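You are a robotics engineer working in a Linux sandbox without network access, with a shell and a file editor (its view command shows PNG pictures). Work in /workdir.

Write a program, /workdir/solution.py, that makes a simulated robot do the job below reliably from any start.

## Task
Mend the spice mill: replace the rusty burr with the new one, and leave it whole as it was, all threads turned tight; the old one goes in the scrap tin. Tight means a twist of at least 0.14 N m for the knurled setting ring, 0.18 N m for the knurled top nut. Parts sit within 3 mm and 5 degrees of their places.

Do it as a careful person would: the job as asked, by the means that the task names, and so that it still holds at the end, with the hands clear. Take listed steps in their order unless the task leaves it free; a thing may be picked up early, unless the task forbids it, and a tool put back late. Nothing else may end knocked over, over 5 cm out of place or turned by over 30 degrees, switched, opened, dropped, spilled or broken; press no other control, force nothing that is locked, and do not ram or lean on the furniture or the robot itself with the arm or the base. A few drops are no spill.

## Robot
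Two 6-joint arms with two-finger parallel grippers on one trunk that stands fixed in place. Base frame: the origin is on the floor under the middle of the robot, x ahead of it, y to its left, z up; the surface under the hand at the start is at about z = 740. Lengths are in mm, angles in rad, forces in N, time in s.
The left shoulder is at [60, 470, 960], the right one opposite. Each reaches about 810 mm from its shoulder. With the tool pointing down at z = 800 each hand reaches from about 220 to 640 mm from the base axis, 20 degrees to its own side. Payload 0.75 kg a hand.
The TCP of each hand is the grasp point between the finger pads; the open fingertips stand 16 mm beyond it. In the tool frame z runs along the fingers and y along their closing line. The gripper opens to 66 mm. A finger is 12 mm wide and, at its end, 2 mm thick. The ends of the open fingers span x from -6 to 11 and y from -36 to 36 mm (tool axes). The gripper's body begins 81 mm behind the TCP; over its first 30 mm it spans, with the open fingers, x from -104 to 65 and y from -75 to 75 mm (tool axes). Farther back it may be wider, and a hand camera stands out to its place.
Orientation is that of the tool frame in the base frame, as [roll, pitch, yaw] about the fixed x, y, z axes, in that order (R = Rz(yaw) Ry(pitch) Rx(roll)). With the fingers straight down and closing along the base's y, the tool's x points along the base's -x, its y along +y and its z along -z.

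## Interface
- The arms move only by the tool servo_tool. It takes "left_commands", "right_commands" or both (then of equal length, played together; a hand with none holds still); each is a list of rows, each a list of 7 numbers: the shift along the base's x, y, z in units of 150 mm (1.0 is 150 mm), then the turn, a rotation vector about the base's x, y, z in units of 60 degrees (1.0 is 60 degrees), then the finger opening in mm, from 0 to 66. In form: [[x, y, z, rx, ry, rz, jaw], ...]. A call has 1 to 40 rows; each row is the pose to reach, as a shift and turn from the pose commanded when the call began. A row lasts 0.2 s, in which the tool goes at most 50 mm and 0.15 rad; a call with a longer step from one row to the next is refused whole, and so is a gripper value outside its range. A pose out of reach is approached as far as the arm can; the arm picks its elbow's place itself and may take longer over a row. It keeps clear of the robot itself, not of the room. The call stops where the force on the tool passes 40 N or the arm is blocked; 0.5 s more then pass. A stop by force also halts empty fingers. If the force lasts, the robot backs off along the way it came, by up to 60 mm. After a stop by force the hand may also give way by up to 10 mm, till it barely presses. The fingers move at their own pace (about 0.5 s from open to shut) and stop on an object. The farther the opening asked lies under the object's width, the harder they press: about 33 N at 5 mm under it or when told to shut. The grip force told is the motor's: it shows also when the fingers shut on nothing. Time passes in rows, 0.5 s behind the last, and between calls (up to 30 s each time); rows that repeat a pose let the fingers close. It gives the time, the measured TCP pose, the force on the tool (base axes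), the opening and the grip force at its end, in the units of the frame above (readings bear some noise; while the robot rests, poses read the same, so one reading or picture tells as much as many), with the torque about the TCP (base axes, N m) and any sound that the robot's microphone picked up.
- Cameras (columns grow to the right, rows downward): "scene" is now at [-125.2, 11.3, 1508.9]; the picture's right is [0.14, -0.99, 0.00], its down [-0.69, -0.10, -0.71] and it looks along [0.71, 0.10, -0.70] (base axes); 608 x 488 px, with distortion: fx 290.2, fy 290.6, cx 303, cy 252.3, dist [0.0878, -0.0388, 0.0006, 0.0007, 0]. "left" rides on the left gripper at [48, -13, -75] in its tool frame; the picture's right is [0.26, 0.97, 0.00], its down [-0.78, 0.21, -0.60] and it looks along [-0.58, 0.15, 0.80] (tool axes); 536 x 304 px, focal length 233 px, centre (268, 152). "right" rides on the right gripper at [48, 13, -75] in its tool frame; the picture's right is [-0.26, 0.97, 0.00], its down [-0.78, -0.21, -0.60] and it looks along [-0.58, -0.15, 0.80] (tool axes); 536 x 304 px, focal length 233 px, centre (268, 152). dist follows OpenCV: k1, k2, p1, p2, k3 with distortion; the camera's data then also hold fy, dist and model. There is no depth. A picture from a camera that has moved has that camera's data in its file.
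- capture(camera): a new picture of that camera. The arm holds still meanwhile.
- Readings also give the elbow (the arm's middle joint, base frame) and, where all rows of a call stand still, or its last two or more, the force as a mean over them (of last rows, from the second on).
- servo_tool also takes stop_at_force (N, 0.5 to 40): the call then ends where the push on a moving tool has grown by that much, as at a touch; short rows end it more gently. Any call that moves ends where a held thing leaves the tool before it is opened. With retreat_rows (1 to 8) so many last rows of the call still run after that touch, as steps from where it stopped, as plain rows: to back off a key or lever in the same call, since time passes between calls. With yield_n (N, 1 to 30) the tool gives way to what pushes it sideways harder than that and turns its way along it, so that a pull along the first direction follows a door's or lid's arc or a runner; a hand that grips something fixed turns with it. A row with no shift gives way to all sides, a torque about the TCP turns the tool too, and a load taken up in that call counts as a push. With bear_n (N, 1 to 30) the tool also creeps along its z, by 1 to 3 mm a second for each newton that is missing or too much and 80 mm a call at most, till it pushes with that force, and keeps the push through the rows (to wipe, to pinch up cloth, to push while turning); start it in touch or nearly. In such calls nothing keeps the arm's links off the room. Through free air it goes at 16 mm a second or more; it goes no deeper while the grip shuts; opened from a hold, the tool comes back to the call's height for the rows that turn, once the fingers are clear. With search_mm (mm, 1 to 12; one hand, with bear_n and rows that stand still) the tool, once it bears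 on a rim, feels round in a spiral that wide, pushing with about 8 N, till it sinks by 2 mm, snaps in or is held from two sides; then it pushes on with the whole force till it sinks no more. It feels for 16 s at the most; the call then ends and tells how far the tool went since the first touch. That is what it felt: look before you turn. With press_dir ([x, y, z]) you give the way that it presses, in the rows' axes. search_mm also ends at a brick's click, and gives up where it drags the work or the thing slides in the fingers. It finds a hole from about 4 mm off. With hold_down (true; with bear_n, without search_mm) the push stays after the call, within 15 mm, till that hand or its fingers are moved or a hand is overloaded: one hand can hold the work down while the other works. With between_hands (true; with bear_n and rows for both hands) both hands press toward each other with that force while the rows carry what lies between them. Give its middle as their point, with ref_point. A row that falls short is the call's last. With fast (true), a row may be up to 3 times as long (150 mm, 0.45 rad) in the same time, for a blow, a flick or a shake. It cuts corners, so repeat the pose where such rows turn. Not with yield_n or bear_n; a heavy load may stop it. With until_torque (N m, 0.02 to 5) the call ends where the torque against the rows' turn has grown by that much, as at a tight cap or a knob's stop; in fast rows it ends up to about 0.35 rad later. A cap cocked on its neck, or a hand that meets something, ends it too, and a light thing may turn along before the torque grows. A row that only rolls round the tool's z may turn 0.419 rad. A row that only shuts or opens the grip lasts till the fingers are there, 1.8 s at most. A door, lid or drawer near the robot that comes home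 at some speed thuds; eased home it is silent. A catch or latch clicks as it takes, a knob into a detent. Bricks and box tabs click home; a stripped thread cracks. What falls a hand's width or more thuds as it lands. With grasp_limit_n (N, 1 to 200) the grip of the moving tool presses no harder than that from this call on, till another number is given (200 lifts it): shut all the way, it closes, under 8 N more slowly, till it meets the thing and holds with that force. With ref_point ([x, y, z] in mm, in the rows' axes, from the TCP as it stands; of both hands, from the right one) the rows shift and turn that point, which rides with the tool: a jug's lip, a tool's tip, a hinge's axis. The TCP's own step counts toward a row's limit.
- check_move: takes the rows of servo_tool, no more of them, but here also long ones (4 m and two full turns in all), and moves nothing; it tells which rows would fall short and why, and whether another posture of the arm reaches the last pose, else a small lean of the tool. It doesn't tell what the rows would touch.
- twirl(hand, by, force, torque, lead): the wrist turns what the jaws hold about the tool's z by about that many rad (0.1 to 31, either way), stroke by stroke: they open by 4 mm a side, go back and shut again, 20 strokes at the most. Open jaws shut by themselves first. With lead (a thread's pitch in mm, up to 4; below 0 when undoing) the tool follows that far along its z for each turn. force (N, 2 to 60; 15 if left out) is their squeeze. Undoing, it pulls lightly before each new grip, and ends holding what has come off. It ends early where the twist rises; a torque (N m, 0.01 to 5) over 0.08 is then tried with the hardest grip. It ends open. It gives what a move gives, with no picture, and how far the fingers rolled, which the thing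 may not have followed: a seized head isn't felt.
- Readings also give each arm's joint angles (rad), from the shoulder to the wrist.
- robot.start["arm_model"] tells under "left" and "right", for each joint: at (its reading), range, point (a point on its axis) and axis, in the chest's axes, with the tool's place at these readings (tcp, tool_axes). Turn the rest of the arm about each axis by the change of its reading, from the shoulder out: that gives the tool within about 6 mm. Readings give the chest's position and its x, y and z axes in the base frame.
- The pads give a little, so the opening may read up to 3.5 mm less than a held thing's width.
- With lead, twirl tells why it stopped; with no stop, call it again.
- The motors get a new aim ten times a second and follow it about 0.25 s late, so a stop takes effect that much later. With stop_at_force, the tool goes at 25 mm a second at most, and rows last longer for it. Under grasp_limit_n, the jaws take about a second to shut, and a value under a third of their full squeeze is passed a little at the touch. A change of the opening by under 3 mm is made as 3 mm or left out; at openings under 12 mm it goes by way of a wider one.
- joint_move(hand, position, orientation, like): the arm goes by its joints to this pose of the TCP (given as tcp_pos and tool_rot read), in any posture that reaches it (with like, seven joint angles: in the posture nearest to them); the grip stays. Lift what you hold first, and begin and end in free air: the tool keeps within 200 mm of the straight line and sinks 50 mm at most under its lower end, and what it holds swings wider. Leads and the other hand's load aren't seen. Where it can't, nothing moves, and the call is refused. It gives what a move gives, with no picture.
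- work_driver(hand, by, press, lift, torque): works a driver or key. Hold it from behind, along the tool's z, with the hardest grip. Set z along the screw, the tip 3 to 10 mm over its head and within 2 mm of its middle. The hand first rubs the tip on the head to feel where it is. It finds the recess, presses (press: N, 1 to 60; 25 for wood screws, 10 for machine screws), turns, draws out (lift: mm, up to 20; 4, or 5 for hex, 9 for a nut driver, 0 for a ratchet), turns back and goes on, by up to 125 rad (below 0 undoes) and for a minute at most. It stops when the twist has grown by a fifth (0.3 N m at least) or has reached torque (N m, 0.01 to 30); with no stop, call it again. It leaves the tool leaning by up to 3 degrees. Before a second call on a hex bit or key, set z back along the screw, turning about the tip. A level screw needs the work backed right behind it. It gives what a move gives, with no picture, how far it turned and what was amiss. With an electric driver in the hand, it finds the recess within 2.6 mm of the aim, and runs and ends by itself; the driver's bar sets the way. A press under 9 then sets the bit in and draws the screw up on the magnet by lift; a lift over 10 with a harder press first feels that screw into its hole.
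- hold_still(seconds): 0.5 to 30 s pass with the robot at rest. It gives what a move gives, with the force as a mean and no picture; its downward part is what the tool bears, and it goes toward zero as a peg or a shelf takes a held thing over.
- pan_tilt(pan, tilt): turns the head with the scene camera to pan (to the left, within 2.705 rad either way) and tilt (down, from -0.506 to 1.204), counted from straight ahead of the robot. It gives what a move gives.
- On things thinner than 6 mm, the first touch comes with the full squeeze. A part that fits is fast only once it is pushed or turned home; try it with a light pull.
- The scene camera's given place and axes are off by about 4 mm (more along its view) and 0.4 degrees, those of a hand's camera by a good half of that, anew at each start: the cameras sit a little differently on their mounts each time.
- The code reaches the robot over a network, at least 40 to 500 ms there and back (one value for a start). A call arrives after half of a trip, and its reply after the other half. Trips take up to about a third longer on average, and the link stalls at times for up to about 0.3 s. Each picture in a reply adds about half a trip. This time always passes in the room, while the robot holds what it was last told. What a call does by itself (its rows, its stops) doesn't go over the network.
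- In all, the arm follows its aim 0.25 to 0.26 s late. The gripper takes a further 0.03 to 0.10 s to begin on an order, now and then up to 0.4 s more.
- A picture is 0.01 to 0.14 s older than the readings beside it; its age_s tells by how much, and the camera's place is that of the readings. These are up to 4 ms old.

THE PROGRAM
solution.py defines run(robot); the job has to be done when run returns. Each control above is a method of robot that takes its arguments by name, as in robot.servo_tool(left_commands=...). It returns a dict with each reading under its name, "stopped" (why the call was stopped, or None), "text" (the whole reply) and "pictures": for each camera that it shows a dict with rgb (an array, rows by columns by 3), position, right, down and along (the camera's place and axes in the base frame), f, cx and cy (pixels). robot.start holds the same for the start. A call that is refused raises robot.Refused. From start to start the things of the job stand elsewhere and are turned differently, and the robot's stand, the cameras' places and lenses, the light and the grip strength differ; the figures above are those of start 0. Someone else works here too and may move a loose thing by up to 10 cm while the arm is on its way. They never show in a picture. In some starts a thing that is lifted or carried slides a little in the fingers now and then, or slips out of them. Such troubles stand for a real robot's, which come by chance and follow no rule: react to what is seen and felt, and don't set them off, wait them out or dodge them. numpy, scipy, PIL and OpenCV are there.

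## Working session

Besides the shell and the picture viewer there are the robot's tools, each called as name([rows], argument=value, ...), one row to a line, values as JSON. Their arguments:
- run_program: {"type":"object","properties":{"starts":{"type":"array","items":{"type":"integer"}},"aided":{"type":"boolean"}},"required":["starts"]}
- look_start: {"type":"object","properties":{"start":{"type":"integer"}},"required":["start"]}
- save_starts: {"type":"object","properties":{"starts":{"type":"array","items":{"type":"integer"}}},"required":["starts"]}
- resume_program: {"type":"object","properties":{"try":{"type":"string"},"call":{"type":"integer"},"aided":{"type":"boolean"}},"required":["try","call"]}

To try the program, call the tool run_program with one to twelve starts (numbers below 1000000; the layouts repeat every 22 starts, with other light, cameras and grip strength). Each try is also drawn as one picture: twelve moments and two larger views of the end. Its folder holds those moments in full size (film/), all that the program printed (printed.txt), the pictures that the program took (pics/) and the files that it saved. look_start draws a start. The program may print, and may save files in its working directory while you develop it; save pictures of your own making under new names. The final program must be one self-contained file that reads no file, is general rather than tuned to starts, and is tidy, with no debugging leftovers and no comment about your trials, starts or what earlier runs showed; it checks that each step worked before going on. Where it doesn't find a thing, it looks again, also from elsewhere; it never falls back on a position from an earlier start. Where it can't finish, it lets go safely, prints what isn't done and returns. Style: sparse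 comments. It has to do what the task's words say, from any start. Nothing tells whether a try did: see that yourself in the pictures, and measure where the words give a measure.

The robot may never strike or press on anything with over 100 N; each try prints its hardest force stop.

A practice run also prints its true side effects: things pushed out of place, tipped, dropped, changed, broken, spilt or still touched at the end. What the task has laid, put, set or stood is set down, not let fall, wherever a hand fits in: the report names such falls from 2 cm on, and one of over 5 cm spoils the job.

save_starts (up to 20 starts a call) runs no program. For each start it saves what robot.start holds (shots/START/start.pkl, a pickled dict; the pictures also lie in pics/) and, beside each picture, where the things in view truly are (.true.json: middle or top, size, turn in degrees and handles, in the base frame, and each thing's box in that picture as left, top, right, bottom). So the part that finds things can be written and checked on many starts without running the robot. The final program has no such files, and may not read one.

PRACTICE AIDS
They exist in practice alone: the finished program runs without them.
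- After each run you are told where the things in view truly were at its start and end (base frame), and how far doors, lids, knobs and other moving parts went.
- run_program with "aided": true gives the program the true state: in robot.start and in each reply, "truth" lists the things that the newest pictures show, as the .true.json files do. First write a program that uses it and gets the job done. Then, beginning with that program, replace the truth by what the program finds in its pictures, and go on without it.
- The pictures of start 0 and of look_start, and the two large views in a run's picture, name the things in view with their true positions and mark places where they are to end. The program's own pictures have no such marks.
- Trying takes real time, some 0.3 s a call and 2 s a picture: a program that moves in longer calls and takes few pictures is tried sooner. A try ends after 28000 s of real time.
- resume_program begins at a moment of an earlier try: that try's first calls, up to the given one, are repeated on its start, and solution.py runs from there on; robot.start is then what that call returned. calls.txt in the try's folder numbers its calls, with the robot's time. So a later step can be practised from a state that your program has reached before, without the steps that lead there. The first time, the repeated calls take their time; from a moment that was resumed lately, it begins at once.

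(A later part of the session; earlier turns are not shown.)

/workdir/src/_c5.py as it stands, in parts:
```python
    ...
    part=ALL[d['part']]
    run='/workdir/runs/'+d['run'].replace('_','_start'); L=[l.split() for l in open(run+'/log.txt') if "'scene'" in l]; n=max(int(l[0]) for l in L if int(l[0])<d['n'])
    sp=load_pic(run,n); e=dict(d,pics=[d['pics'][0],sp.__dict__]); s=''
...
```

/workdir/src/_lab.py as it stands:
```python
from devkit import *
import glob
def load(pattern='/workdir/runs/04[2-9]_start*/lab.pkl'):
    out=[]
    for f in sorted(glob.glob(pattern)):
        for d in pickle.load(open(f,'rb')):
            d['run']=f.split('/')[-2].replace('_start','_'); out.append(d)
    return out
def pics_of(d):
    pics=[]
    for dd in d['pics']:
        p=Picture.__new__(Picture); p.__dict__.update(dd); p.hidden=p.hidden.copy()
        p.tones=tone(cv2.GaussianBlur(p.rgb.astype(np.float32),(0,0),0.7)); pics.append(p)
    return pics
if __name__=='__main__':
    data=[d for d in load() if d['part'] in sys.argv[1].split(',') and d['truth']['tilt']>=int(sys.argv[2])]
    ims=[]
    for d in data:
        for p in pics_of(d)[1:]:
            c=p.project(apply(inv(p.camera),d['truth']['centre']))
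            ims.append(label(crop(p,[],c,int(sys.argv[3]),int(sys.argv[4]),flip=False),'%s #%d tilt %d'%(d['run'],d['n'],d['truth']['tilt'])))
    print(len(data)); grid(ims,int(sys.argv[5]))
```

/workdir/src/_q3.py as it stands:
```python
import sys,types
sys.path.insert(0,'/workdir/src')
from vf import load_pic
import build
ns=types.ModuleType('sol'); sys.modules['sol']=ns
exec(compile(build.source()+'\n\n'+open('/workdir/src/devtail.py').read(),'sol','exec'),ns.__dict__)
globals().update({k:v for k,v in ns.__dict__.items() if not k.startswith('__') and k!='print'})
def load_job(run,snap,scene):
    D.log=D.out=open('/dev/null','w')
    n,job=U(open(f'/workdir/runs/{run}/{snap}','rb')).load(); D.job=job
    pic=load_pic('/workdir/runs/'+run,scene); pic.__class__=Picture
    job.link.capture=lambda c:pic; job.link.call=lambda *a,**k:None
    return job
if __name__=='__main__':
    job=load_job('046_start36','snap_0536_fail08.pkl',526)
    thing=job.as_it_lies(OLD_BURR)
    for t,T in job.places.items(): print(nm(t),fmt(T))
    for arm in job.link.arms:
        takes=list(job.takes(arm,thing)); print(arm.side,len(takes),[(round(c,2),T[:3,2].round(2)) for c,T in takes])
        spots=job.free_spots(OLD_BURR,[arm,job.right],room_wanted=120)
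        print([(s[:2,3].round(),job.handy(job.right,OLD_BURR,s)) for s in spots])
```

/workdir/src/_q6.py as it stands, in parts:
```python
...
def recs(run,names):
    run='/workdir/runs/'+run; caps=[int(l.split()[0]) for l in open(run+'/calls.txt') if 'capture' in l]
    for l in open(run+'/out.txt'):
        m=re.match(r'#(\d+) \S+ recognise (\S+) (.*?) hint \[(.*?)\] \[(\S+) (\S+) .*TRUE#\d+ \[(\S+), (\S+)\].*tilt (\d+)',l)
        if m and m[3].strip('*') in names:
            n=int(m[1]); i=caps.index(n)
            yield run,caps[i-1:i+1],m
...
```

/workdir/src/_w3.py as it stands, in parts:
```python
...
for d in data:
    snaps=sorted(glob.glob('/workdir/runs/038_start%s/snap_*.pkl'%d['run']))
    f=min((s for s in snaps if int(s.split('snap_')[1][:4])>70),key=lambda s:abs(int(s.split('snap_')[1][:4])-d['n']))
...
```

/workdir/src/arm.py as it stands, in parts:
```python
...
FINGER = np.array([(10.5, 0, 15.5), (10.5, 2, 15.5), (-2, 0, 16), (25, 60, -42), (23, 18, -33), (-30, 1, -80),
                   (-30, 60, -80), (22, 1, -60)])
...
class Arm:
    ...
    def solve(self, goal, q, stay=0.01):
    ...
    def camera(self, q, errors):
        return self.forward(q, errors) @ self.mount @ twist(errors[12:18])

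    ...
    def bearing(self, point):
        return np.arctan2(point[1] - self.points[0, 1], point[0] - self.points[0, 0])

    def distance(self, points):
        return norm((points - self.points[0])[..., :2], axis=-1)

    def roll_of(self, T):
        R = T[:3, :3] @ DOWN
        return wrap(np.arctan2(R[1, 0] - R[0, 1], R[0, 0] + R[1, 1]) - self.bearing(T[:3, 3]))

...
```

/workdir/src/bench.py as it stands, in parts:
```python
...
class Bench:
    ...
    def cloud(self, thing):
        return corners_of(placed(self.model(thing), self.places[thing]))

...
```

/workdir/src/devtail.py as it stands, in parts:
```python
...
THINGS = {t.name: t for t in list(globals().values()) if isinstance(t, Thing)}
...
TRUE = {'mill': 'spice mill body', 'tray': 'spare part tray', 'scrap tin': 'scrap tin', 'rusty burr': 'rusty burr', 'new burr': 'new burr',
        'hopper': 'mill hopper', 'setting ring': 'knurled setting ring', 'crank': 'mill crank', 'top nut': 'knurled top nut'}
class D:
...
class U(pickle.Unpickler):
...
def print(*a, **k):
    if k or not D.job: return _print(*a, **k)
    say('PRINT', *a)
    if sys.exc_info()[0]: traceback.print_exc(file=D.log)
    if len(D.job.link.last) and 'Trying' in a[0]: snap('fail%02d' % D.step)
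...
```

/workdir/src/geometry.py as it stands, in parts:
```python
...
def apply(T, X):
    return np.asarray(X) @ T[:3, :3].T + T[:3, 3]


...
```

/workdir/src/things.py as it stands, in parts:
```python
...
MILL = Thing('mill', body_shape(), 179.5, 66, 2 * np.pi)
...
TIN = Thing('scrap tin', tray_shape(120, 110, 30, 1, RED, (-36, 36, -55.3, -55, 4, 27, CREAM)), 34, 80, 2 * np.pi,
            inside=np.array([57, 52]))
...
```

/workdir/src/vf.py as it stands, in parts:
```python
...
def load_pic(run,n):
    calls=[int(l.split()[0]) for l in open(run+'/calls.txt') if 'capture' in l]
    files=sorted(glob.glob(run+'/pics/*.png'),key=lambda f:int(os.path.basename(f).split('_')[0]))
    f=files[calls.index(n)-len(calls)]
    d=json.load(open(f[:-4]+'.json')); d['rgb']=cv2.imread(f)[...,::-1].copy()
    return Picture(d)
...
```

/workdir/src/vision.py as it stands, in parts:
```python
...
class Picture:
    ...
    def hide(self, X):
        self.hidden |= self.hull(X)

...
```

View /workdir/tmp/m.png

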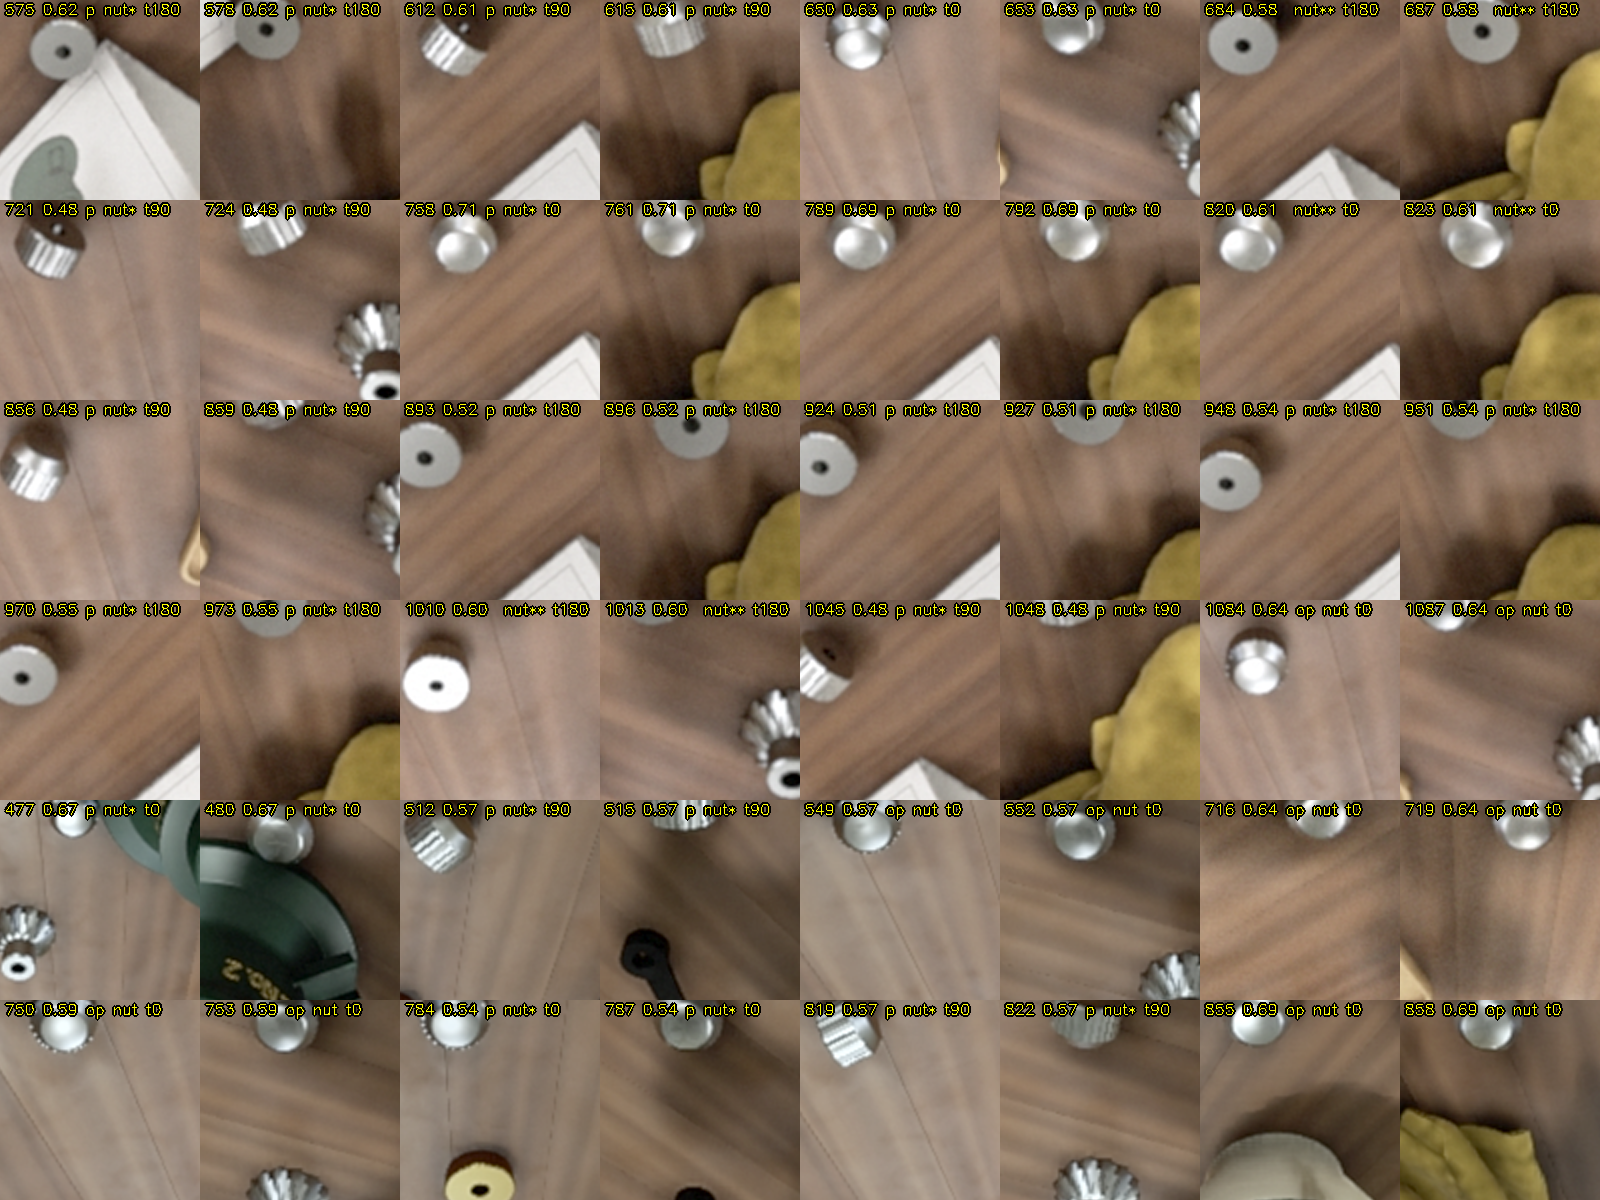

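```bash
cd /workdir/src; cat > _ds.py <<'EOF'
from _q3 import *
import re,glob,os,pickle,json
def build_set(runs):
    out=[]
    for run in runs:
        caps=[int(l.split()[0]) for l in open(run+'/calls.txt') if 'capture' in l]
        snaps=sorted(glob.glob(run+'/snap_*.pkl'))
        if not snaps: continue
        log=open(run+'/log.txt').read()
        for l in open(run+'/out.txt'):
            m=re.match(r'#(\d+) \S+ recognise (\S+) (.*?) hint \[(.*?)\] \[(\S+) (\S+) .*TRUE#\d+ \[(\S+), (\S+)\] foot (\S+) yaw (\S+) tilt (\d+)',l)
            if not m: continue
            n=int(m[1]); ns=caps[caps.index(n)-1:caps.index(n)+1]
            snap=[s for s in snaps if int(os.path.basename(s)[5:9])<=n] or snaps[:1]
            D.log=D.out=open('/dev/null','w')
            _,job=U(open(snap[-1],'rb')).load(); D.job=job
            part=THINGS[m[3].strip('*')]; hint=np.array([float(v) for v in m[4].split()])
            pics=[]
            for k in ns:
                pic=load_pic(run,k); pic.__class__=Picture
                arm=min(job.link.arms,key=lambda a:a.distance(np.r_[hint,0])+80*(a is job.right))
                T=pic.camera@inv(arm.mount)
                q0=np.array([arm.bearing(T[:3,3])*arm.axes[0,2],0.4,1.3,0,1.4,arm.roll_of(T)])
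                pic.q=arm.solve(T,q0); pic.camera=arm.camera(pic.q,arm.errors)
                finger=FINGER+(0,33,0)
                for side in (1,-1): pic.hide(apply(inv(arm.lens),finger*(1,side,1)))
                for o in (MILL,TIN): 
                    if o in job.places and o is MILL: pic.hide(apply(inv(pic.camera),job.cloud(o)))
                del pic.tones; pics.append(pic.__dict__)
            out.append(dict(run=os.path.basename(run).replace('_start','_'),n=n,part=part.name,hint=hint,got=m[3],like=float(m[2]),at=(float(m[5]),float(m[6])),true=np.array([float(m[7]),float(m[8])]),foot=float(m[9]),tilt=int(m[11]),pics=pics))
    return out
if __name__=='__main__':
    data=build_set(sorted(glob.glob('/workdir/runs/04[3-9]_*')+glob.glob('/workdir/runs/05*')))
    pickle.dump(data,open('/workdir/tmp/rec.pkl','wb'))
    from collections import Counter
    c=Counter((d['part'],d['tilt'] if d['tilt']>20 else 0,d['got'].count('*')) for d in data if norm(d['hint']-d['true'])<45)
    for k in sorted(c): print(k,c[k])
    print(len(data),[(d['run'],d['n'],d['part'],d['like']) for d in data if norm(d['hint']-d['true'])>=60])
EOF
python _ds.py; python - <<'EOF'
import sys; sys.path.insert(0,'/workdir/src')
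from _lab import *
from collections import Counter
data=load(); print(Counter((d['part'],d['truth']['tilt']) for d in data)); print(data[0].keys())
EOF
```

```text
('crank', 0, 0) 11
('crank', 69, 2) 1
('crank', 90, 1) 7
('crank', 90, 2) 3
('crank', 164, 0) 1
('crank', 165, 0) 2
('hopper', 0, 0) 5
('hopper', 71, 1) 10
('new burr', 0, 0) 13
('new burr', 111, 1) 11
('rusty burr', 0, 0) 8
('rusty burr', 111, 1) 18
('top nut', 0, 0) 9
('top nut', 0, 1) 5
('top nut', 0, 2) 1
('top nut', 90, 1) 9
('top nut', 180, 1) 5
('top nut', 180, 2) 6
158 [('046_51', 858, 'top nut', 0.5), ('046_51', 1088, 'hopper', 0.06), ('047_36', 462, 'top nut', 0.39), ('047_36', 470, 'top nut', 0.12), ('047_36', 479, 'top nut', 0.55), ('047_36', 489, 'top nut', 0.52), ('047_36', 501, 'top nut', 0.54), ('047_36', 513, 'top nut', 0.55), ('047_36', 548, 'crank', 0.34), ('047_36', 556, 'crank', 0.33), ('047_44', 1492, 'hopper', 0.03), ('047_44', 1512, 'hopper', 0.17), ('047_47', 609, 'crank', 0.55), ('047_47', 1173, 'hopper', 0.06), ('047_50', 471, 'top nut', 0.14), ('047_50', 997, 'crank', 0.32), ('047_50', 1005, 'crank', 0.13), ('047_50', 1083, 'new burr', 0.18), ('047_50', 1091, 'new burr', 0.32), ('047_50', 1099, 'new burr', 0.19), ('047_50', 1107, 'new burr', 0.19), ('047_50', 1123, 'new burr', 0.18), ('047_50', 1131, 'new burr', 0.2), ('047_50', 1140, 'new burr', 0.32), ('047_50', 1150, 'new burr', 0.14), ('047_50', 1161, 'new burr', 0.23), ('047_50', 1167, 'new burr', 0.13), ('047_50', 1175, 'new burr', 0.21), ('047_50', 1231, 'hopper', -0.02), ('047_50', 1249, 'hopper', -0.02), ('047_50', 1269, 'hopper', 0.03), ('047_50', 1289, 'hopper', -0.02)]
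Counter({('setting ring', 0): 19, ('rusty burr', 0): 7, ('new burr', 111): 6, ('rusty burr', 111): 5, ('top nut', 90): 4, ('crank', 90): 4, ('new burr', 0): 4, ('hopper', 0): 3, ('hopper', 71): 3, ('crank', 0): 3, ('crank', 69): 2, ('rusty burr', 70): 1, ('crank', 102): 1, ('crank', 93): 1, ('top nut', 0): 1, ('top nut', 180): 1, ('top nut', 25): 1, ('top nut', 133): 1, ('crank', 3): 1, ('new burr', 21): 1})
dict_keys(['n', 'part', 'truth', 'place', 'pics', 'places', 'all', 'run'])
```

```bash
cd /workdir/src; wc -l geometry.py vision.py things.py arm.py bench.py job.py; cat arm.py
```

```text
   98 geometry.py
  307 vision.py
  124 things.py
  359 arm.py
  328 bench.py
  552 job.py
 1768 total
from things import *

DOWN = np.diag([-1.0, 1, -1])
OPEN, SLACK, FINGERTIP, TRANSIT = 66, 19, 16, TABLE + 202
ROW_UNITS = np.r_[[150] * 3, [np.pi / 3] * 3]
JOINTS = [0, 1, 3, 4, 5, 6]
FINGER = np.array([(10.5, 0, 15.5), (10.5, 2, 15.5), (-2, 0, 16), (25, 60, -42), (23, 18, -33), (-30, 1, -80),
                   (-30, 60, -80), (22, 1, -60)])

# Boxes round the fingers, their links and the hand's body, as lower and upper corners in the tool's frame.
HAND = np.array([[(-6, -30, -33), (14, 30, 16)], [(-30, -85, -81), (25, 85, -33)], [(-104, -75, -260), (65, 75, -81)]])

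# How far each joint trails its aim: by weight, by sliding friction, and before it breaks loose.
SAG = np.array([0, -0.0225, -0.012, 0.003, 0.0045, 0])
DRAG = np.array([0.0035, 0.0135, 0.008, 0.001, 0.0015, 0.005])
STICK = np.array([0.009, 0.020, 0.014, 0.006, 0.007, 0.012])
TRIMS = [3], [4], [3, 4], [3, 4, 5], [0, 3, 4], [1, 3, 4], [2, 3, 4], [0, 1, 3, 4, 5], [0, 2, 3, 4, 5], list(range(6))

# Unknown errors of the readings: the arm's base, its joints' zeros, the camera's mount, the flex under load.
ERROR_SPREAD = np.r_[[4] * 3, [0.008] * 3, [0.04] * 6, [3] * 3, [0.005] * 3, [0.015] * 2]
ERROR_DRIFT = np.r_[[0.5] * 3, [0.001] * 3, [0.001] * 6, [0.03] * 3, [0.0001] * 3, [0.001] * 2]


class Link:
    """Passes calls to the robot and keeps the arms' readings up to date."""

    def __init__(self, robot):
        self.robot, self.last, self.arms = robot, robot.start, []

    def call(self, name, **arguments):
        try:
            reply = getattr(self.robot, name)(**arguments)
        except self.robot.Refused as refusal:
            raise Trouble(f'the robot refused a call ({refusal})') from refusal
        if 'left_tcp_pos' in reply:
            self.last = reply
            for arm in self.arms:
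                arm.update()
        return reply

    def capture(self, camera):
        return Picture(self.call('capture', camera=camera)['pictures'][camera])


class Arm:
    """One arm: its chain, the errors of its readings, and moves that allow for its soft joints."""

    def __init__(self, link, side):
        self.link, self.side = link, side
        model, chest = link.robot.start['arm_model'][side], np.array(link.last['chest position'])
        self.home, self.limits, self.axes = (np.array(model[key])[JOINTS] for key in ('at', 'range', 'axis'))
        self.points, self.end = np.array(model['point'])[JOINTS] + chest, framed(model['tcp'] + chest, model['tool_axes'])
        self.signs = np.r_[[1] * 5, -np.sign(self.axes[5] @ self.end[:3, 2])]  # a positive roll undoes a thread
        self.home, self.axes = self.home * self.signs, unit(self.axes) * self.signs[:, None]
        self.jaw, self.held, self.grip, self.width, self.lean, self.spin = OPEN, None, None, 0.0, 0.0, 0.0
        self.forget()
        self.update()
        self.aim = self.aim_for(self.q)
        self.mount = inv(self.read) @ Picture(link.robot.start['pictures'][side]).camera
        link.arms.append(self)

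    def forget(self):
        self.errors, self.doubt = 0 * ERROR_SPREAD, np.diag(ERROR_SPREAD ** 2)

    def reading(self, name):
        return np.array(self.link.last[f'{self.side}_{name}'])

    def update(self):
        roll, pitch, yaw = self.reading('tool_rot')
        self.read = pose(self.reading('tcp_pos'), rot((0, 0, yaw)) @ rot((0, pitch, 0)) @ rot((roll, 0, 0)))
        self.q = self.solve(self.read, self.reading('joint angles')[JOINTS] * self.signs, stay=3e3)

    def chain(self, q):
        """The nominal tool pose, and each joint's axis and a point on it."""
        T, axes, points = np.eye(4), [], []
        for axis, point, angle in zip(self.axes, self.points, q - self.home):
            axes.append(T[:3, :3] @ axis)
            points.append(apply(T, point))
            R = rot(axis * angle)
            T = T @ pose(point - R @ point, R)
        return T @ self.end, np.array(axes), np.array(points)

    def nominal(self, q):
        return self.chain(q)[0]

    def solve(self, goal, q, stay=0.01):
        scale, start = np.array([1, 1, 1, 200, 200, 200]), q
        for _ in range(30):
            T, axes, points = self.chain(q)
            J = np.c_[np.cross(axes, T[:3, 3] - points), axes] * scale
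            step = np.linalg.solve(J @ J.T + (stay + 30) * np.eye(6), J @ (gap(T, goal) * scale) + stay * (start - q))
            q = q + step * 0.3 / max(abs(step).max(), 0.3)
            q[2] = max(q[2], 0.06)
            if abs(step).max() < 1e-5:
                break
        return q

    def levers(self, q):
        """Level distances of the wrist from the shoulder and the elbow, in half metres."""
        T, _, points = self.chain(q)
        return norm((apply(T, (0, 0, -200)) - points[1:3])[:, :2], axis=1) / 500

    def offsets(self, q, errors):
        return errors[6:12] + np.r_[0, errors[18:] * (self.levers(q) - (1, 0.5)), 0, 0, 0]

    def forward(self, q, errors=None):
        errors = self.errors if errors is None else errors
        return twist(errors[:6]) @ self.nominal(q + self.offsets(q, errors))

    def inverse(self, goal, q):
        for _ in range(2):
            offsets = self.offsets(q, self.errors)
            q = self.solve(inv(twist(self.errors[:6])) @ goal, q + offsets) - offsets
        return q

    @property
    def tool(self):
        return self.forward(self.q)

    @property
    def lens(self):
        return self.mount @ twist(self.errors[12:18])

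    def camera(self, q, errors):
        return self.forward(q, errors) @ self.mount @ twist(errors[12:18])

    def learn_height(self, tip, z):
        """Takes in that the tool's point tip is now at this height."""
        J = jacobian(lambda errors: apply(self.forward(self.q, errors), tip), self.errors)[2]
        gain = self.doubt @ J / (J @ self.doubt @ J + 0.3 ** 2)
        self.errors = self.errors + gain * (z - apply(self.tool, tip)[2])
        self.doubt = self.doubt - np.outer(gain, J @ self.doubt)

    def bearing(self, point):
        return np.arctan2(point[1] - self.points[0, 1], point[0] - self.points[0, 0])

    def distance(self, points):
        return norm((points - self.points[0])[..., :2], axis=-1)

    def roll_of(self, T):
        R = T[:3, :3] @ DOWN
        return wrap(np.arctan2(R[1, 0] - R[0, 1], R[0, 0] + R[1, 1]) - self.bearing(T[:3, 3]))

    def reach(self, goal):
        """Joint angles for the tool's pose, or None. A nearly straight wrist would make its other two joints swing."""
        q = self.inverse(goal, np.array([self.bearing(goal[:3, 3]) * self.axes[0, 2], 0.4, 1.3, 0, 1.4, self.roll_of(goal)]))
        spare = np.minimum(q - self.limits[:, 0], self.limits[:, 1] - q).min()
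        if norm(gap(self.forward(q), goal)[:3]) < 0.5 and spare > 0.04 and q[2] > 0.25 and q[4] > 0.35:
            return q

    def stance(self, point, lean=0.0, roll=0.0, tip=(0, 0, 0), level=False):
        """Joint angles that put the tool's point tip there, leaning outward as nearly as asked as the arm allows.

        If level, the tool leans about its closing line, so that both fingers stay at one height.
        """
        heading, roll = self.bearing(point) + level * roll, np.clip(roll, -2.9, 2.9) * (not level)
        for change in sorted(np.arange(20, -12, -1) * 0.05, key=abs):
            R = rot((0, 0, heading)) @ rot((0, -lean - change, 0)) @ rot((0, 0, roll)) @ DOWN
            q = self.reach(pose(point - R @ tip, R))
            if q is not None:
                return q
        raise Trouble(f'the {self.side} arm does not reach {np.round(point)}')

    def lean_of(self, q):
        return np.arccos(np.clip(-self.forward(q)[2, 2], -1, 1))

    def raised(self, q, dz):
        return self.inverse(moved(self.forward(q), dz=dz), q)

    def look(self):
        pic = self.link.capture(self.side)
        pic.q = self.solve(pic.camera @ inv(self.mount), self.q, stay=3e3)
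        pic.camera = self.camera(pic.q, self.errors)
        finger = FINGER + (0, self.reading('opening') / 2 + 0.8 * bool(self.held), 0)
        for side in (1, -1):
            pic.hide(apply(inv(self.lens), finger * (1, side, 1)))
        return pic

    def load(self, q):
        return np.array([1, 0.15 + 0.85 * self.levers(q)[0], 1, 1, 1, 1])

    def aim_for(self, q, way=0):
        return q + (SAG + way * DRAG) * self.load(q)

    def anchor(self):
        """A joint move on the spot, after which the commanded pose is known exactly."""
        aim = self.aim_for(self.q)
        T = self.nominal(aim)
        angles = np.array([np.arctan2(T[2, 1], T[2, 2]), -np.arcsin(T[2, 0]), yaw_of(T)])
        self.link.call('joint_move', hand=self.side, position=T[:3, 3].tolist(), orientation=angles.tolist(),
                       like=self.reading('joint angles').tolist())
        self.aim = aim

    def send(self, aims, jaw=None, **options):
        """Sends joint aims as rows and then sets the fingers; tells whether none of the options' stops came."""
        steps = []
        for last, aim in zip([self.aim] + aims, aims):
            way = gap(self.nominal(last), self.nominal(aim))
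            bend = abs(aim - last)[:5].max()
            parts = int(max(norm(way[:3]) / 44, norm(way[3:]) / (0.14 if bend else 0.39), bend / 0.2)) + 1
            steps += [(step, self.jaw) for step in np.linspace(last, aim, parts + 1)[1:]]
        if jaw not in (None, self.jaw):
            steps.append((aims[-1], jaw))
        while steps:
            now, steps, origin = steps[:40], steps[40:], self.nominal(self.aim)
            rows = [(gap(origin, self.nominal(aim)) / ROW_UNITS).tolist() + [float(width)] for aim, width in now]
            reply = self.link.call('servo_tool', **{f'{self.side}_commands': rows}, **options)
            (self.aim, self.jaw), stop = now[-1], reply['stopped']
            if stop or 'bear_n' in options or 'out of reach' in reply['text']:
                self.anchor()
            if self.has_dropped():
                raise Trouble(f'the {self.held.name} left the fingers')
            if stop and not options:
                raise Trouble(f'the {self.side} arm was stopped ({stop})')
            if stop:
                return False
        return True

    def has_dropped(self):
        return self.held and self.reading('opening') < self.width - 7

    def relax(self, jaw=None):
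        """Takes the strain off the joints, then sets the fingers."""
        self.send([self.aim_for(self.q)], jaw)

    def hold(self, thing, place, lean):
        self.held, self.grip, self.width, self.lean = thing, inv(self.tool) @ place, self.reading('opening'), lean
        self.grip[1, 3], self.spin = 0, self.roll_of(self.tool)

    def let_go(self):
        self.held = None
        self.relax(min(OPEN, self.reading('opening') + SLACK))

    def roll(self, angle, step=0.38, **options):
        self.spin = angle
        angles = np.linspace(self.aim[5], angle, int(abs(angle - self.aim[5]) / step) + 2)[1:]
        return self.send([np.r_[self.aim[:5], angle] for angle in angles], **options)

    def go(self, goal, speed=160, jaw=None):
        """Moves in a straight line, each joint aimed beyond by its sag and its friction."""
        ends = np.array([self.q, goal])
        start, end = (self.forward(np.r_[q[:5], 0]) for q in ends)
        way, spin = gap(start, end), goal[5] - self.q[5]
        count = int(max(norm(way[:3]) / (speed * 0.2), (norm(way[3:]) + abs(spin)) / 0.13)) + 1
        path, aims, plain = [self.q], [], np.r_[self.q[:5], 0]
        for share in np.linspace(0, 1, count + 1)[1:]:
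            plain = self.inverse(pose(start[:3, 3] + way[:3] * share, rot(way[3:] * share) @ start[:3, :3]), plain)
            path.append(plain + np.r_[[0] * 5, ends[0, 5] + spin * share])
            aims.append(self.aim_for(path[-1], np.clip((path[-1] - path[-2]) / 0.002, -1, 1)))
        self.send(aims + aims[-1:], jaw)

    def meets(self, goal, speed=25):
        """Goes down to the goal; tells whether something holds the tool back."""
        self.go(goal, speed)
        lag, force = self.tool[2, 3] - self.forward(goal)[2, 3], self.reading('ft_force')[2]
        return force > 12 or (lag > 0.5 and lag + force > 9)

    def lower(self, goal, depth):
        """Goes to the goal and on down in small steps, till something bears the tool."""
        return any(self.meets(self.raised(goal, -dz)) for dz in np.arange(0, depth, 3.5))

    def overhead(self, q, level):
        """The stance above q, as like it as can be, in which the fingers and their load stay above the level."""
        T = self.forward(q)
        rise = level + (self.held.grip if self.held else FINGERTIP) - T[2, 3]
        if rise < 4:
            return q
        T = moved(T, dz=rise)
        plain = self.stance(T[:3, 3], 0, self.roll_of(T))
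        turn = gap(T, self.forward(plain))[3:]
        stances = (self.reach(turned(T, share * turn, T[:3, 3])) for share in np.arange(0, 1, 0.1))
        return next((above for above in stances if above is not None), plain)

    def rise(self, level=TRANSIT):
        above = self.overhead(self.q, level)
        if above is not self.q:
            self.go(above)

    def travel(self, goal, level=TRANSIT, jaw=None):
        """Goes up to the level, across, and down to the goal."""
        self.rise(level)
        above = self.overhead(goal, level)
        if abs(above[5] - self.q[5]) > 1.5 and not self.held:
            self.roll(above[5])
        self.go(above, 200, jaw)
        if above is not goal:
            self.go(goal, 120)

    def settle(self, goal, tip=(0, 0, 0), across=1.0, along=1.5):
        """Brings the tool's point tip to its place, moving as few of the sticky big joints as will do."""
        target, scale = self.forward(goal) @ pose(tip), 1 / np.array([across, across, along, 0.015, 0.015, 0.025])

        def miss(q):
            return gap(self.forward(q) @ pose(tip), target) * scale

        extra = np.zeros(6)
        for patience in 1, 1, 1.2, 1.5, 2, 2.5:
            left = miss(self.q)
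            if abs(left).max() < patience:
                break
            J = -jacobian(miss, self.q)
            for joints in TRIMS:
                step = np.zeros(6)
                step[joints] = np.linalg.lstsq(J[:, joints], left, rcond=None)[0]
                if abs(left - J @ step).max() < 0.8:
                    break
            wanted, sense = goal if len(joints) == 6 else self.q + step, np.sign(step)
            aim = self.aim_for(wanted, sense) + extra
            kick = sense * np.maximum((STICK - DRAG) * self.load(self.q) - abs(step), 0)
            self.send([aim + kick, aim, aim])
            extra += abs(sense) * 0.35 * np.clip(wanted - self.q, -0.008, 0.008)


class Survey:
    """Sights of one thing at rest, from which its place and the errors of the arm's readings are fitted together."""

    def __init__(self, arm, place, drift, swing):
        self.arm, self.origin, self.sights, self.misfit = arm, place, [], 0
        self.x = self.prior = np.r_[arm.errors, np.zeros(6)]
        self.doubt = block_diag(arm.doubt + np.diag(ERROR_DRIFT ** 2), np.diag([drift, drift, 0.3, 0.001, 0.001, swing]) ** 2)
        self.root = np.linalg.cholesky(inv(self.doubt)).T

    @property
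    def place(self):
        return self.origin @ twist(self.x[-6:])

    def seen(self, q, x):
        return inv(self.arm.camera(q, x[:-6])) @ self.origin @ twist(x[-6:])

    def expect(self, q):
        """The thing's pose in the camera's frame, and the covariance of its twist."""
        T = self.seen(q, self.x)
        J = jacobian(lambda x: untwist(inv(T) @ self.seen(q, x)), self.x)
        return T, J @ self.doubt @ J.T + self.wobble(T)

    @staticmethod
    def wobble(T):
        shift = block_diag(T[:3, :3].T, T[:3, :3].T)
        shift[:3, 3:] = -T[:3, :3].T @ np.cross(np.eye(3), T[:3, 3])
        return shift @ np.diag(np.r_[[0.5] * 3, [0.0025] * 3] ** 2) @ shift.T + np.diag([0] * 5 + [0.02 ** 2])

    def add(self, q, fit):
        """Takes the sight in, unless it contradicts what is known."""
        weight = np.linalg.cholesky(inv(inv(fit.info + 1e-4 * np.eye(6)) + self.wobble(fit.pose))).T
        sights, x = self.sights + [(q, inv(fit.pose), weight)], self.x

        def misses(x):
            out = [weight @ untwist(back @ self.seen(q, x)) for q, back, weight in sights]
            return np.concatenate(out + [self.root @ (x - self.prior)])

        for _ in range(3):
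            J = jacobian(misses, x)
            x = x - np.linalg.solve(J.T @ J, J.T @ misses(x))
        misfit = np.sum(misses(x) ** 2)
        if misfit > self.misfit + 100:
            return False
        self.sights, self.x, self.doubt, self.misfit = sights, x, inv(J.T @ J), misfit
        self.arm.errors, self.arm.doubt = x[:-6], self.doubt[:-6, :-6]
        return True
```

```bash
cd /workdir/src; cat geometry.py things.py
```

```text
"""Mends the spice mill: the left arm strips and rebuilds it, the right arm brings and removes the burrs."""
from collections import Counter
from contextlib import suppress
from dataclasses import dataclass, replace
from itertools import islice, product

import cv2
import numpy as np
from numpy.linalg import inv, norm
from scipy.linalg import block_diag

TABLE, HERE = 740, np.eye(4)


class Trouble(Exception):
    """A step did not work."""


def rot(v):
    return cv2.Rodrigues(np.asarray(v, float))[0]


def rotvec(R):
    s = np.array([R[2, 1] - R[1, 2], R[0, 2] - R[2, 0], R[1, 0] - R[0, 1]]) / 2
    angle = np.arctan2(norm(s), (np.trace(R) - 1) / 2)
    if angle > 3:
        return cv2.Rodrigues(R)[0].ravel()
    return s * (angle / norm(s) if angle > 1e-9 else 1)


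def pose(p=(0, 0, 0), R=None):
    T = np.eye(4)
    T[:3, 3] = p
    if R is not None:
        T[:3, :3] = R
    return T


def framed(position, axes):
    u, _, v = np.linalg.svd(np.transpose(axes))
    return pose(position, u @ v)


def upright(x, y, z, yaw=0.0):
    return pose((x, y, z), rot((0, 0, yaw)))


def moved(T, dx=0.0, dy=0.0, dz=0.0):
    return pose(T[:3, 3] + (dx, dy, dz), T[:3, :3])


def turned(T, v, about):
    return pose(about) @ pose(R=rot(v)) @ pose(-np.asarray(about)) @ T


def twist(v):
    return pose(v[:3], rot(v[3:]))


def untwist(T):
    return np.r_[T[:3, 3], rotvec(T[:3, :3])]


def gap(T, goal):
    return np.r_[goal[:3, 3] - T[:3, 3], rotvec(goal[:3, :3] @ T[:3, :3].T)]


def apart(A, B):
    return norm(A[:2, 3] - B[:2, 3])


def apply(T, X):
    return np.asarray(X) @ T[:3, :3].T + T[:3, 3]


def unit(v):
    return v / np.maximum(norm(v, axis=-1, keepdims=True), 1e-9)


def wrap(angle, period=2 * np.pi):
    return (angle + period / 2) % period - period / 2


def yaw_of(T):
    return np.arctan2(T[1, 0], T[0, 0])


def tilt_of(T):
    return np.arccos(np.clip(T[2, 2], -1, 1))


def by_cost(entries):
    return sorted(entries, key=lambda entry: entry[0])


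def jacobian(f, x, step=1e-4):
    base = f(x)
    return np.transpose([f(x + step * e) - base for e in np.eye(len(x))]) / step
from vision import *

# Heights above the table: the spindle's two steps and its tip, and the floor of the tray and the tin.
FLATS, SHOULDER, TIP, FLOOR = 150, 161, 172, 4


def lathe(*points):
    return 0, points


def tray_shape(length, width, height, taper, material, *extras):
    """An open box; its round corners are left out."""
    x, y = length / 2, width / 2
    walls = [(taper - x, x - taper, taper - y, y - taper, 0, FLOOR), (-x, 3 - x, -y, y, FLOOR, height),
             (x - 3, x, -y, y, FLOOR, height), (-x, x, -y, 3 - y, FLOOR, height), (-x, x, y - 3, y, FLOOR, height)]
    corners = [(u - 5, u + 5, v - 5, v + 5, 0, height + 1, UNKNOWN) for u in (4 - x, x - 4) for v in (4 - y, y - 4)]
    return Shape(boxes=[(*wall, material) for wall in walls] + corners + list(extras))


def burr_shape(face, neck, cone, base):
    return Shape([lathe((0, 0, BLACK), (5.2, 0, base), (23, 0, cone), (23, 3, cone), (18.9, 12, cone), (12.5, 20, cone),
                        (10.1, 20, neck), (10.1, 34, face), (5.2, 34, BLACK), (5.2, 0, BLACK))])


def ring_shape(side, bore):
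    return Shape([lathe((5.4, 0, side), (17.7, 0, side), (17.7, 12, BRASS), (5.4, 12, bore), (5.4, 0, bore))])


def nut_shape(base, side, dome=STEEL):
    return Shape([lathe((0, 0, BLACK), (3.3, 0, base), (13, 0, side), (13, 11.9, dome), (10, 16.5, dome), (6.5, 18, dome),
                        (0, 18.5, dome))])


def crank_shape(face, side, low=0):
    knob = (-80, ((6, low + 4, UNKNOWN), (12, low + 12, UNKNOWN), (12, 31, UNKNOWN), (0, 34, UNKNOWN)))
    return Shape([lathe((0, 0, side), (10.8, 0, side), (10.8, 10.8, face), (6, 10.8, UNKNOWN), (0, 10.8, UNKNOWN)), knob],
                 [(-87, -8, -6.3, 6.3, low, 3.8, face)])


def body_shape():
    return Shape([lathe((66, 0, GREEN), (66, 5.9, GREEN), (57, 12, GREEN), (43, 22, GREEN), (37, 36, GREEN),
                        (37, 58, GREEN), (42.2, 65, GREEN), (42.2, 68.3, GREEN), (32.2, 73, GREEN), (32.2, 87.2, GREEN),
                        (31.2, 88.3, GREEN), (27.5, 88.3, STEEL), (24.7, 88.3, BLACK), (24.7, 70, BLACK),
                        (5, 70, UNKNOWN), (5, SHOULDER, UNKNOWN), (3, SHOULDER, UNKNOWN), (3, TIP, UNKNOWN),
                        (0, TIP, UNKNOWN))], [(-13, 13, -70, -36, 14, 34, UNKNOWN)])


def hopper_shape():
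    bowl = lathe((33, 7, CREAM), (33, 0, CREAM), (37.7, 0, CREAM), (39.8, 16, CREAM), (46.3, 28, CREAM),
                 (50.5, 38, CREAM), (51.3, 53.2, GREEN), (52, 54.5, GREEN), (51, 56, GREEN), (49.5, 54.4, CREAM),
                 (45, 36, CREAM), (33, 16, CREAM), (26.6, 9.6, CREAM), (26.6, 7, CREAM), (33, 7, CREAM))
    boss = lathe((0, 43, GREEN), (11.7, 43, GREEN), (11.7, 56, GREEN), (6, 56, UNKNOWN), (0, 56, UNKNOWN))
    return Shape([bowl, boss], [(9, 49, -6.4, 6.4, 44, 55, GREEN), (-49, -9, -6.4, 6.4, 44, 55, GREEN)])


@dataclass(eq=False)
class Thing:
    name: str
    shape: Shape
    height: float
    radius: float
    period: float = 0       # the turn after which it looks the same; 0 if it is round
    middle: float = 0       # x of its middle, from its axis
    inside: np.ndarray = 0  # half the length and width of its floor
    fitted: Shape = None    # its looks on the mill, where bright metal mirrors other things
    seat: float = 0         # height of its foot on the mill
    bore: float = 0         # height of its bore's mouth above its foot
    grip: float = 0         # height of the TCP above its foot
    width: float = 0        # between the fingers
    berth: float = 0        # room that the hand needs between it and the rest of the mill
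    lean: float = 0
    pitch: float = 0
    thread: float = 0
    torque: float = 0
    patch: tuple = None     # its main material, and the radius and area that this covers when seen from afar
    waist: tuple = None     # where a leaning hand can pinch it, in its shape's frame
    steady: float = 0.5     # the tilt from which it still settles upright
    tipped: float = 0       # how far it lies from upright, about its y
    at: np.ndarray = None   # the pose of its shape when it lies so
    family: list = None     # the same part in each way that it can lie, upright first


def lying(part, tipped, shape=None, waist=None, spin=0.0):
    """Adds a way in which the part can lie."""
    at = pose(R=rot((0, tipped, 0)) @ rot((0, 0, spin)))
    low, high = (extreme(apply(at, part.shape.corners), 0) for extreme in (np.min, np.max))
    part.family.append(replace(part, shape=shape or part.shape, height=high[2] - low[2], middle=0, grip=65,
                               period=2 * np.pi * (tipped < np.pi), waist=waist or part.waist, tipped=tipped,
                               at=moved(at, *-(low + high)[:2] / 2, -low[2])))


def burr(name, shape, patch):
    return Thing(name, shape, 34, 23, seat=70, grip=39, width=19.5, berth=150, lean=0.2, patch=patch, waist=(0, 0, 28),
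                 steady=0.92)


MILL = Thing('mill', body_shape(), 179.5, 66, 2 * np.pi)
TRAY = Thing('tray', tray_shape(100, 100, 12, 3, TAN), 34, 70, np.pi / 2, inside=np.array([47, 47]))
TIN = Thing('scrap tin', tray_shape(120, 110, 30, 1, RED, (-36, 36, -55.3, -55, 4, 27, CREAM)), 34, 80, 2 * np.pi,
            inside=np.array([57, 52]))
OLD_BURR = burr('rusty burr', burr_shape(RUST, RUST, RUST, RUST), (RUST, 23, 700))
NEW_BURR = burr('new burr', burr_shape(STEEL, WOOD, UNKNOWN, UNKNOWN), (STEEL, 23, 350))
HOPPER = Thing('hopper', hopper_shape(), 56, 52, np.pi, seat=82, bore=43, grip=50, width=22.6, berth=160,
               patch=(CREAM, 68, 4000), waist=(0, 0, 46))
RING = Thing('setting ring', ring_shape(RUST, BLACK), 12, 18, fitted=ring_shape(BRASS, UNKNOWN), seat=138, grip=19,
             width=34.7, berth=180, pitch=1.5, thread=5, torque=0.14, patch=(BRASS, 18, 500), waist=(0, 0, 7), steady=0.9)
CRANK = Thing('crank', crank_shape(SLATE, BLACK), 34, 52, 2 * np.pi, middle=-40, seat=150, grip=18.5, width=22, berth=180,
              patch=(BLACK, 52, 600), waist=(0, 0, 7))
NUT = Thing('top nut', nut_shape(RUST, RUST), 18.5, 13, fitted=nut_shape(STEEL, STEEL), seat=161, grip=18.5, width=24.6,
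            berth=210, pitch=1, thread=6.3, torque=0.18, patch=(STEEL, 13, 250), waist=(0, 0, 7), steady=0.75)
HANDOVER = Thing('spot for handing over', Shape(), 0, 35)
DROOPING_CRANK = crank_shape(UNKNOWN, UNKNOWN, low=-16)
ON_TOP = HOPPER, RING, CRANK, NUT

for each in MILL, TRAY, TIN, HANDOVER, OLD_BURR, NEW_BURR, *ON_TOP:
    each.family, each.at = [each], HERE
lying(OLD_BURR, 1.94)
lying(NEW_BURR, 1.94, burr_shape(RUST, STEEL, STEEL, RUST))
lying(HOPPER, 1.24, waist=(0, 50, 46))
lying(RING, np.pi / 2, ring_shape(BRASS, BLACK))
for each in -1, 1:
    lying(CRANK, 1.4, crank_shape(BLACK, BLACK), (-80, 0, 22), each * np.pi / 2)
lying(NUT, np.pi / 2, nut_shape(RUST, STEEL))
lying(NUT, np.pi, nut_shape(STEEL, RUST, RUST))
```

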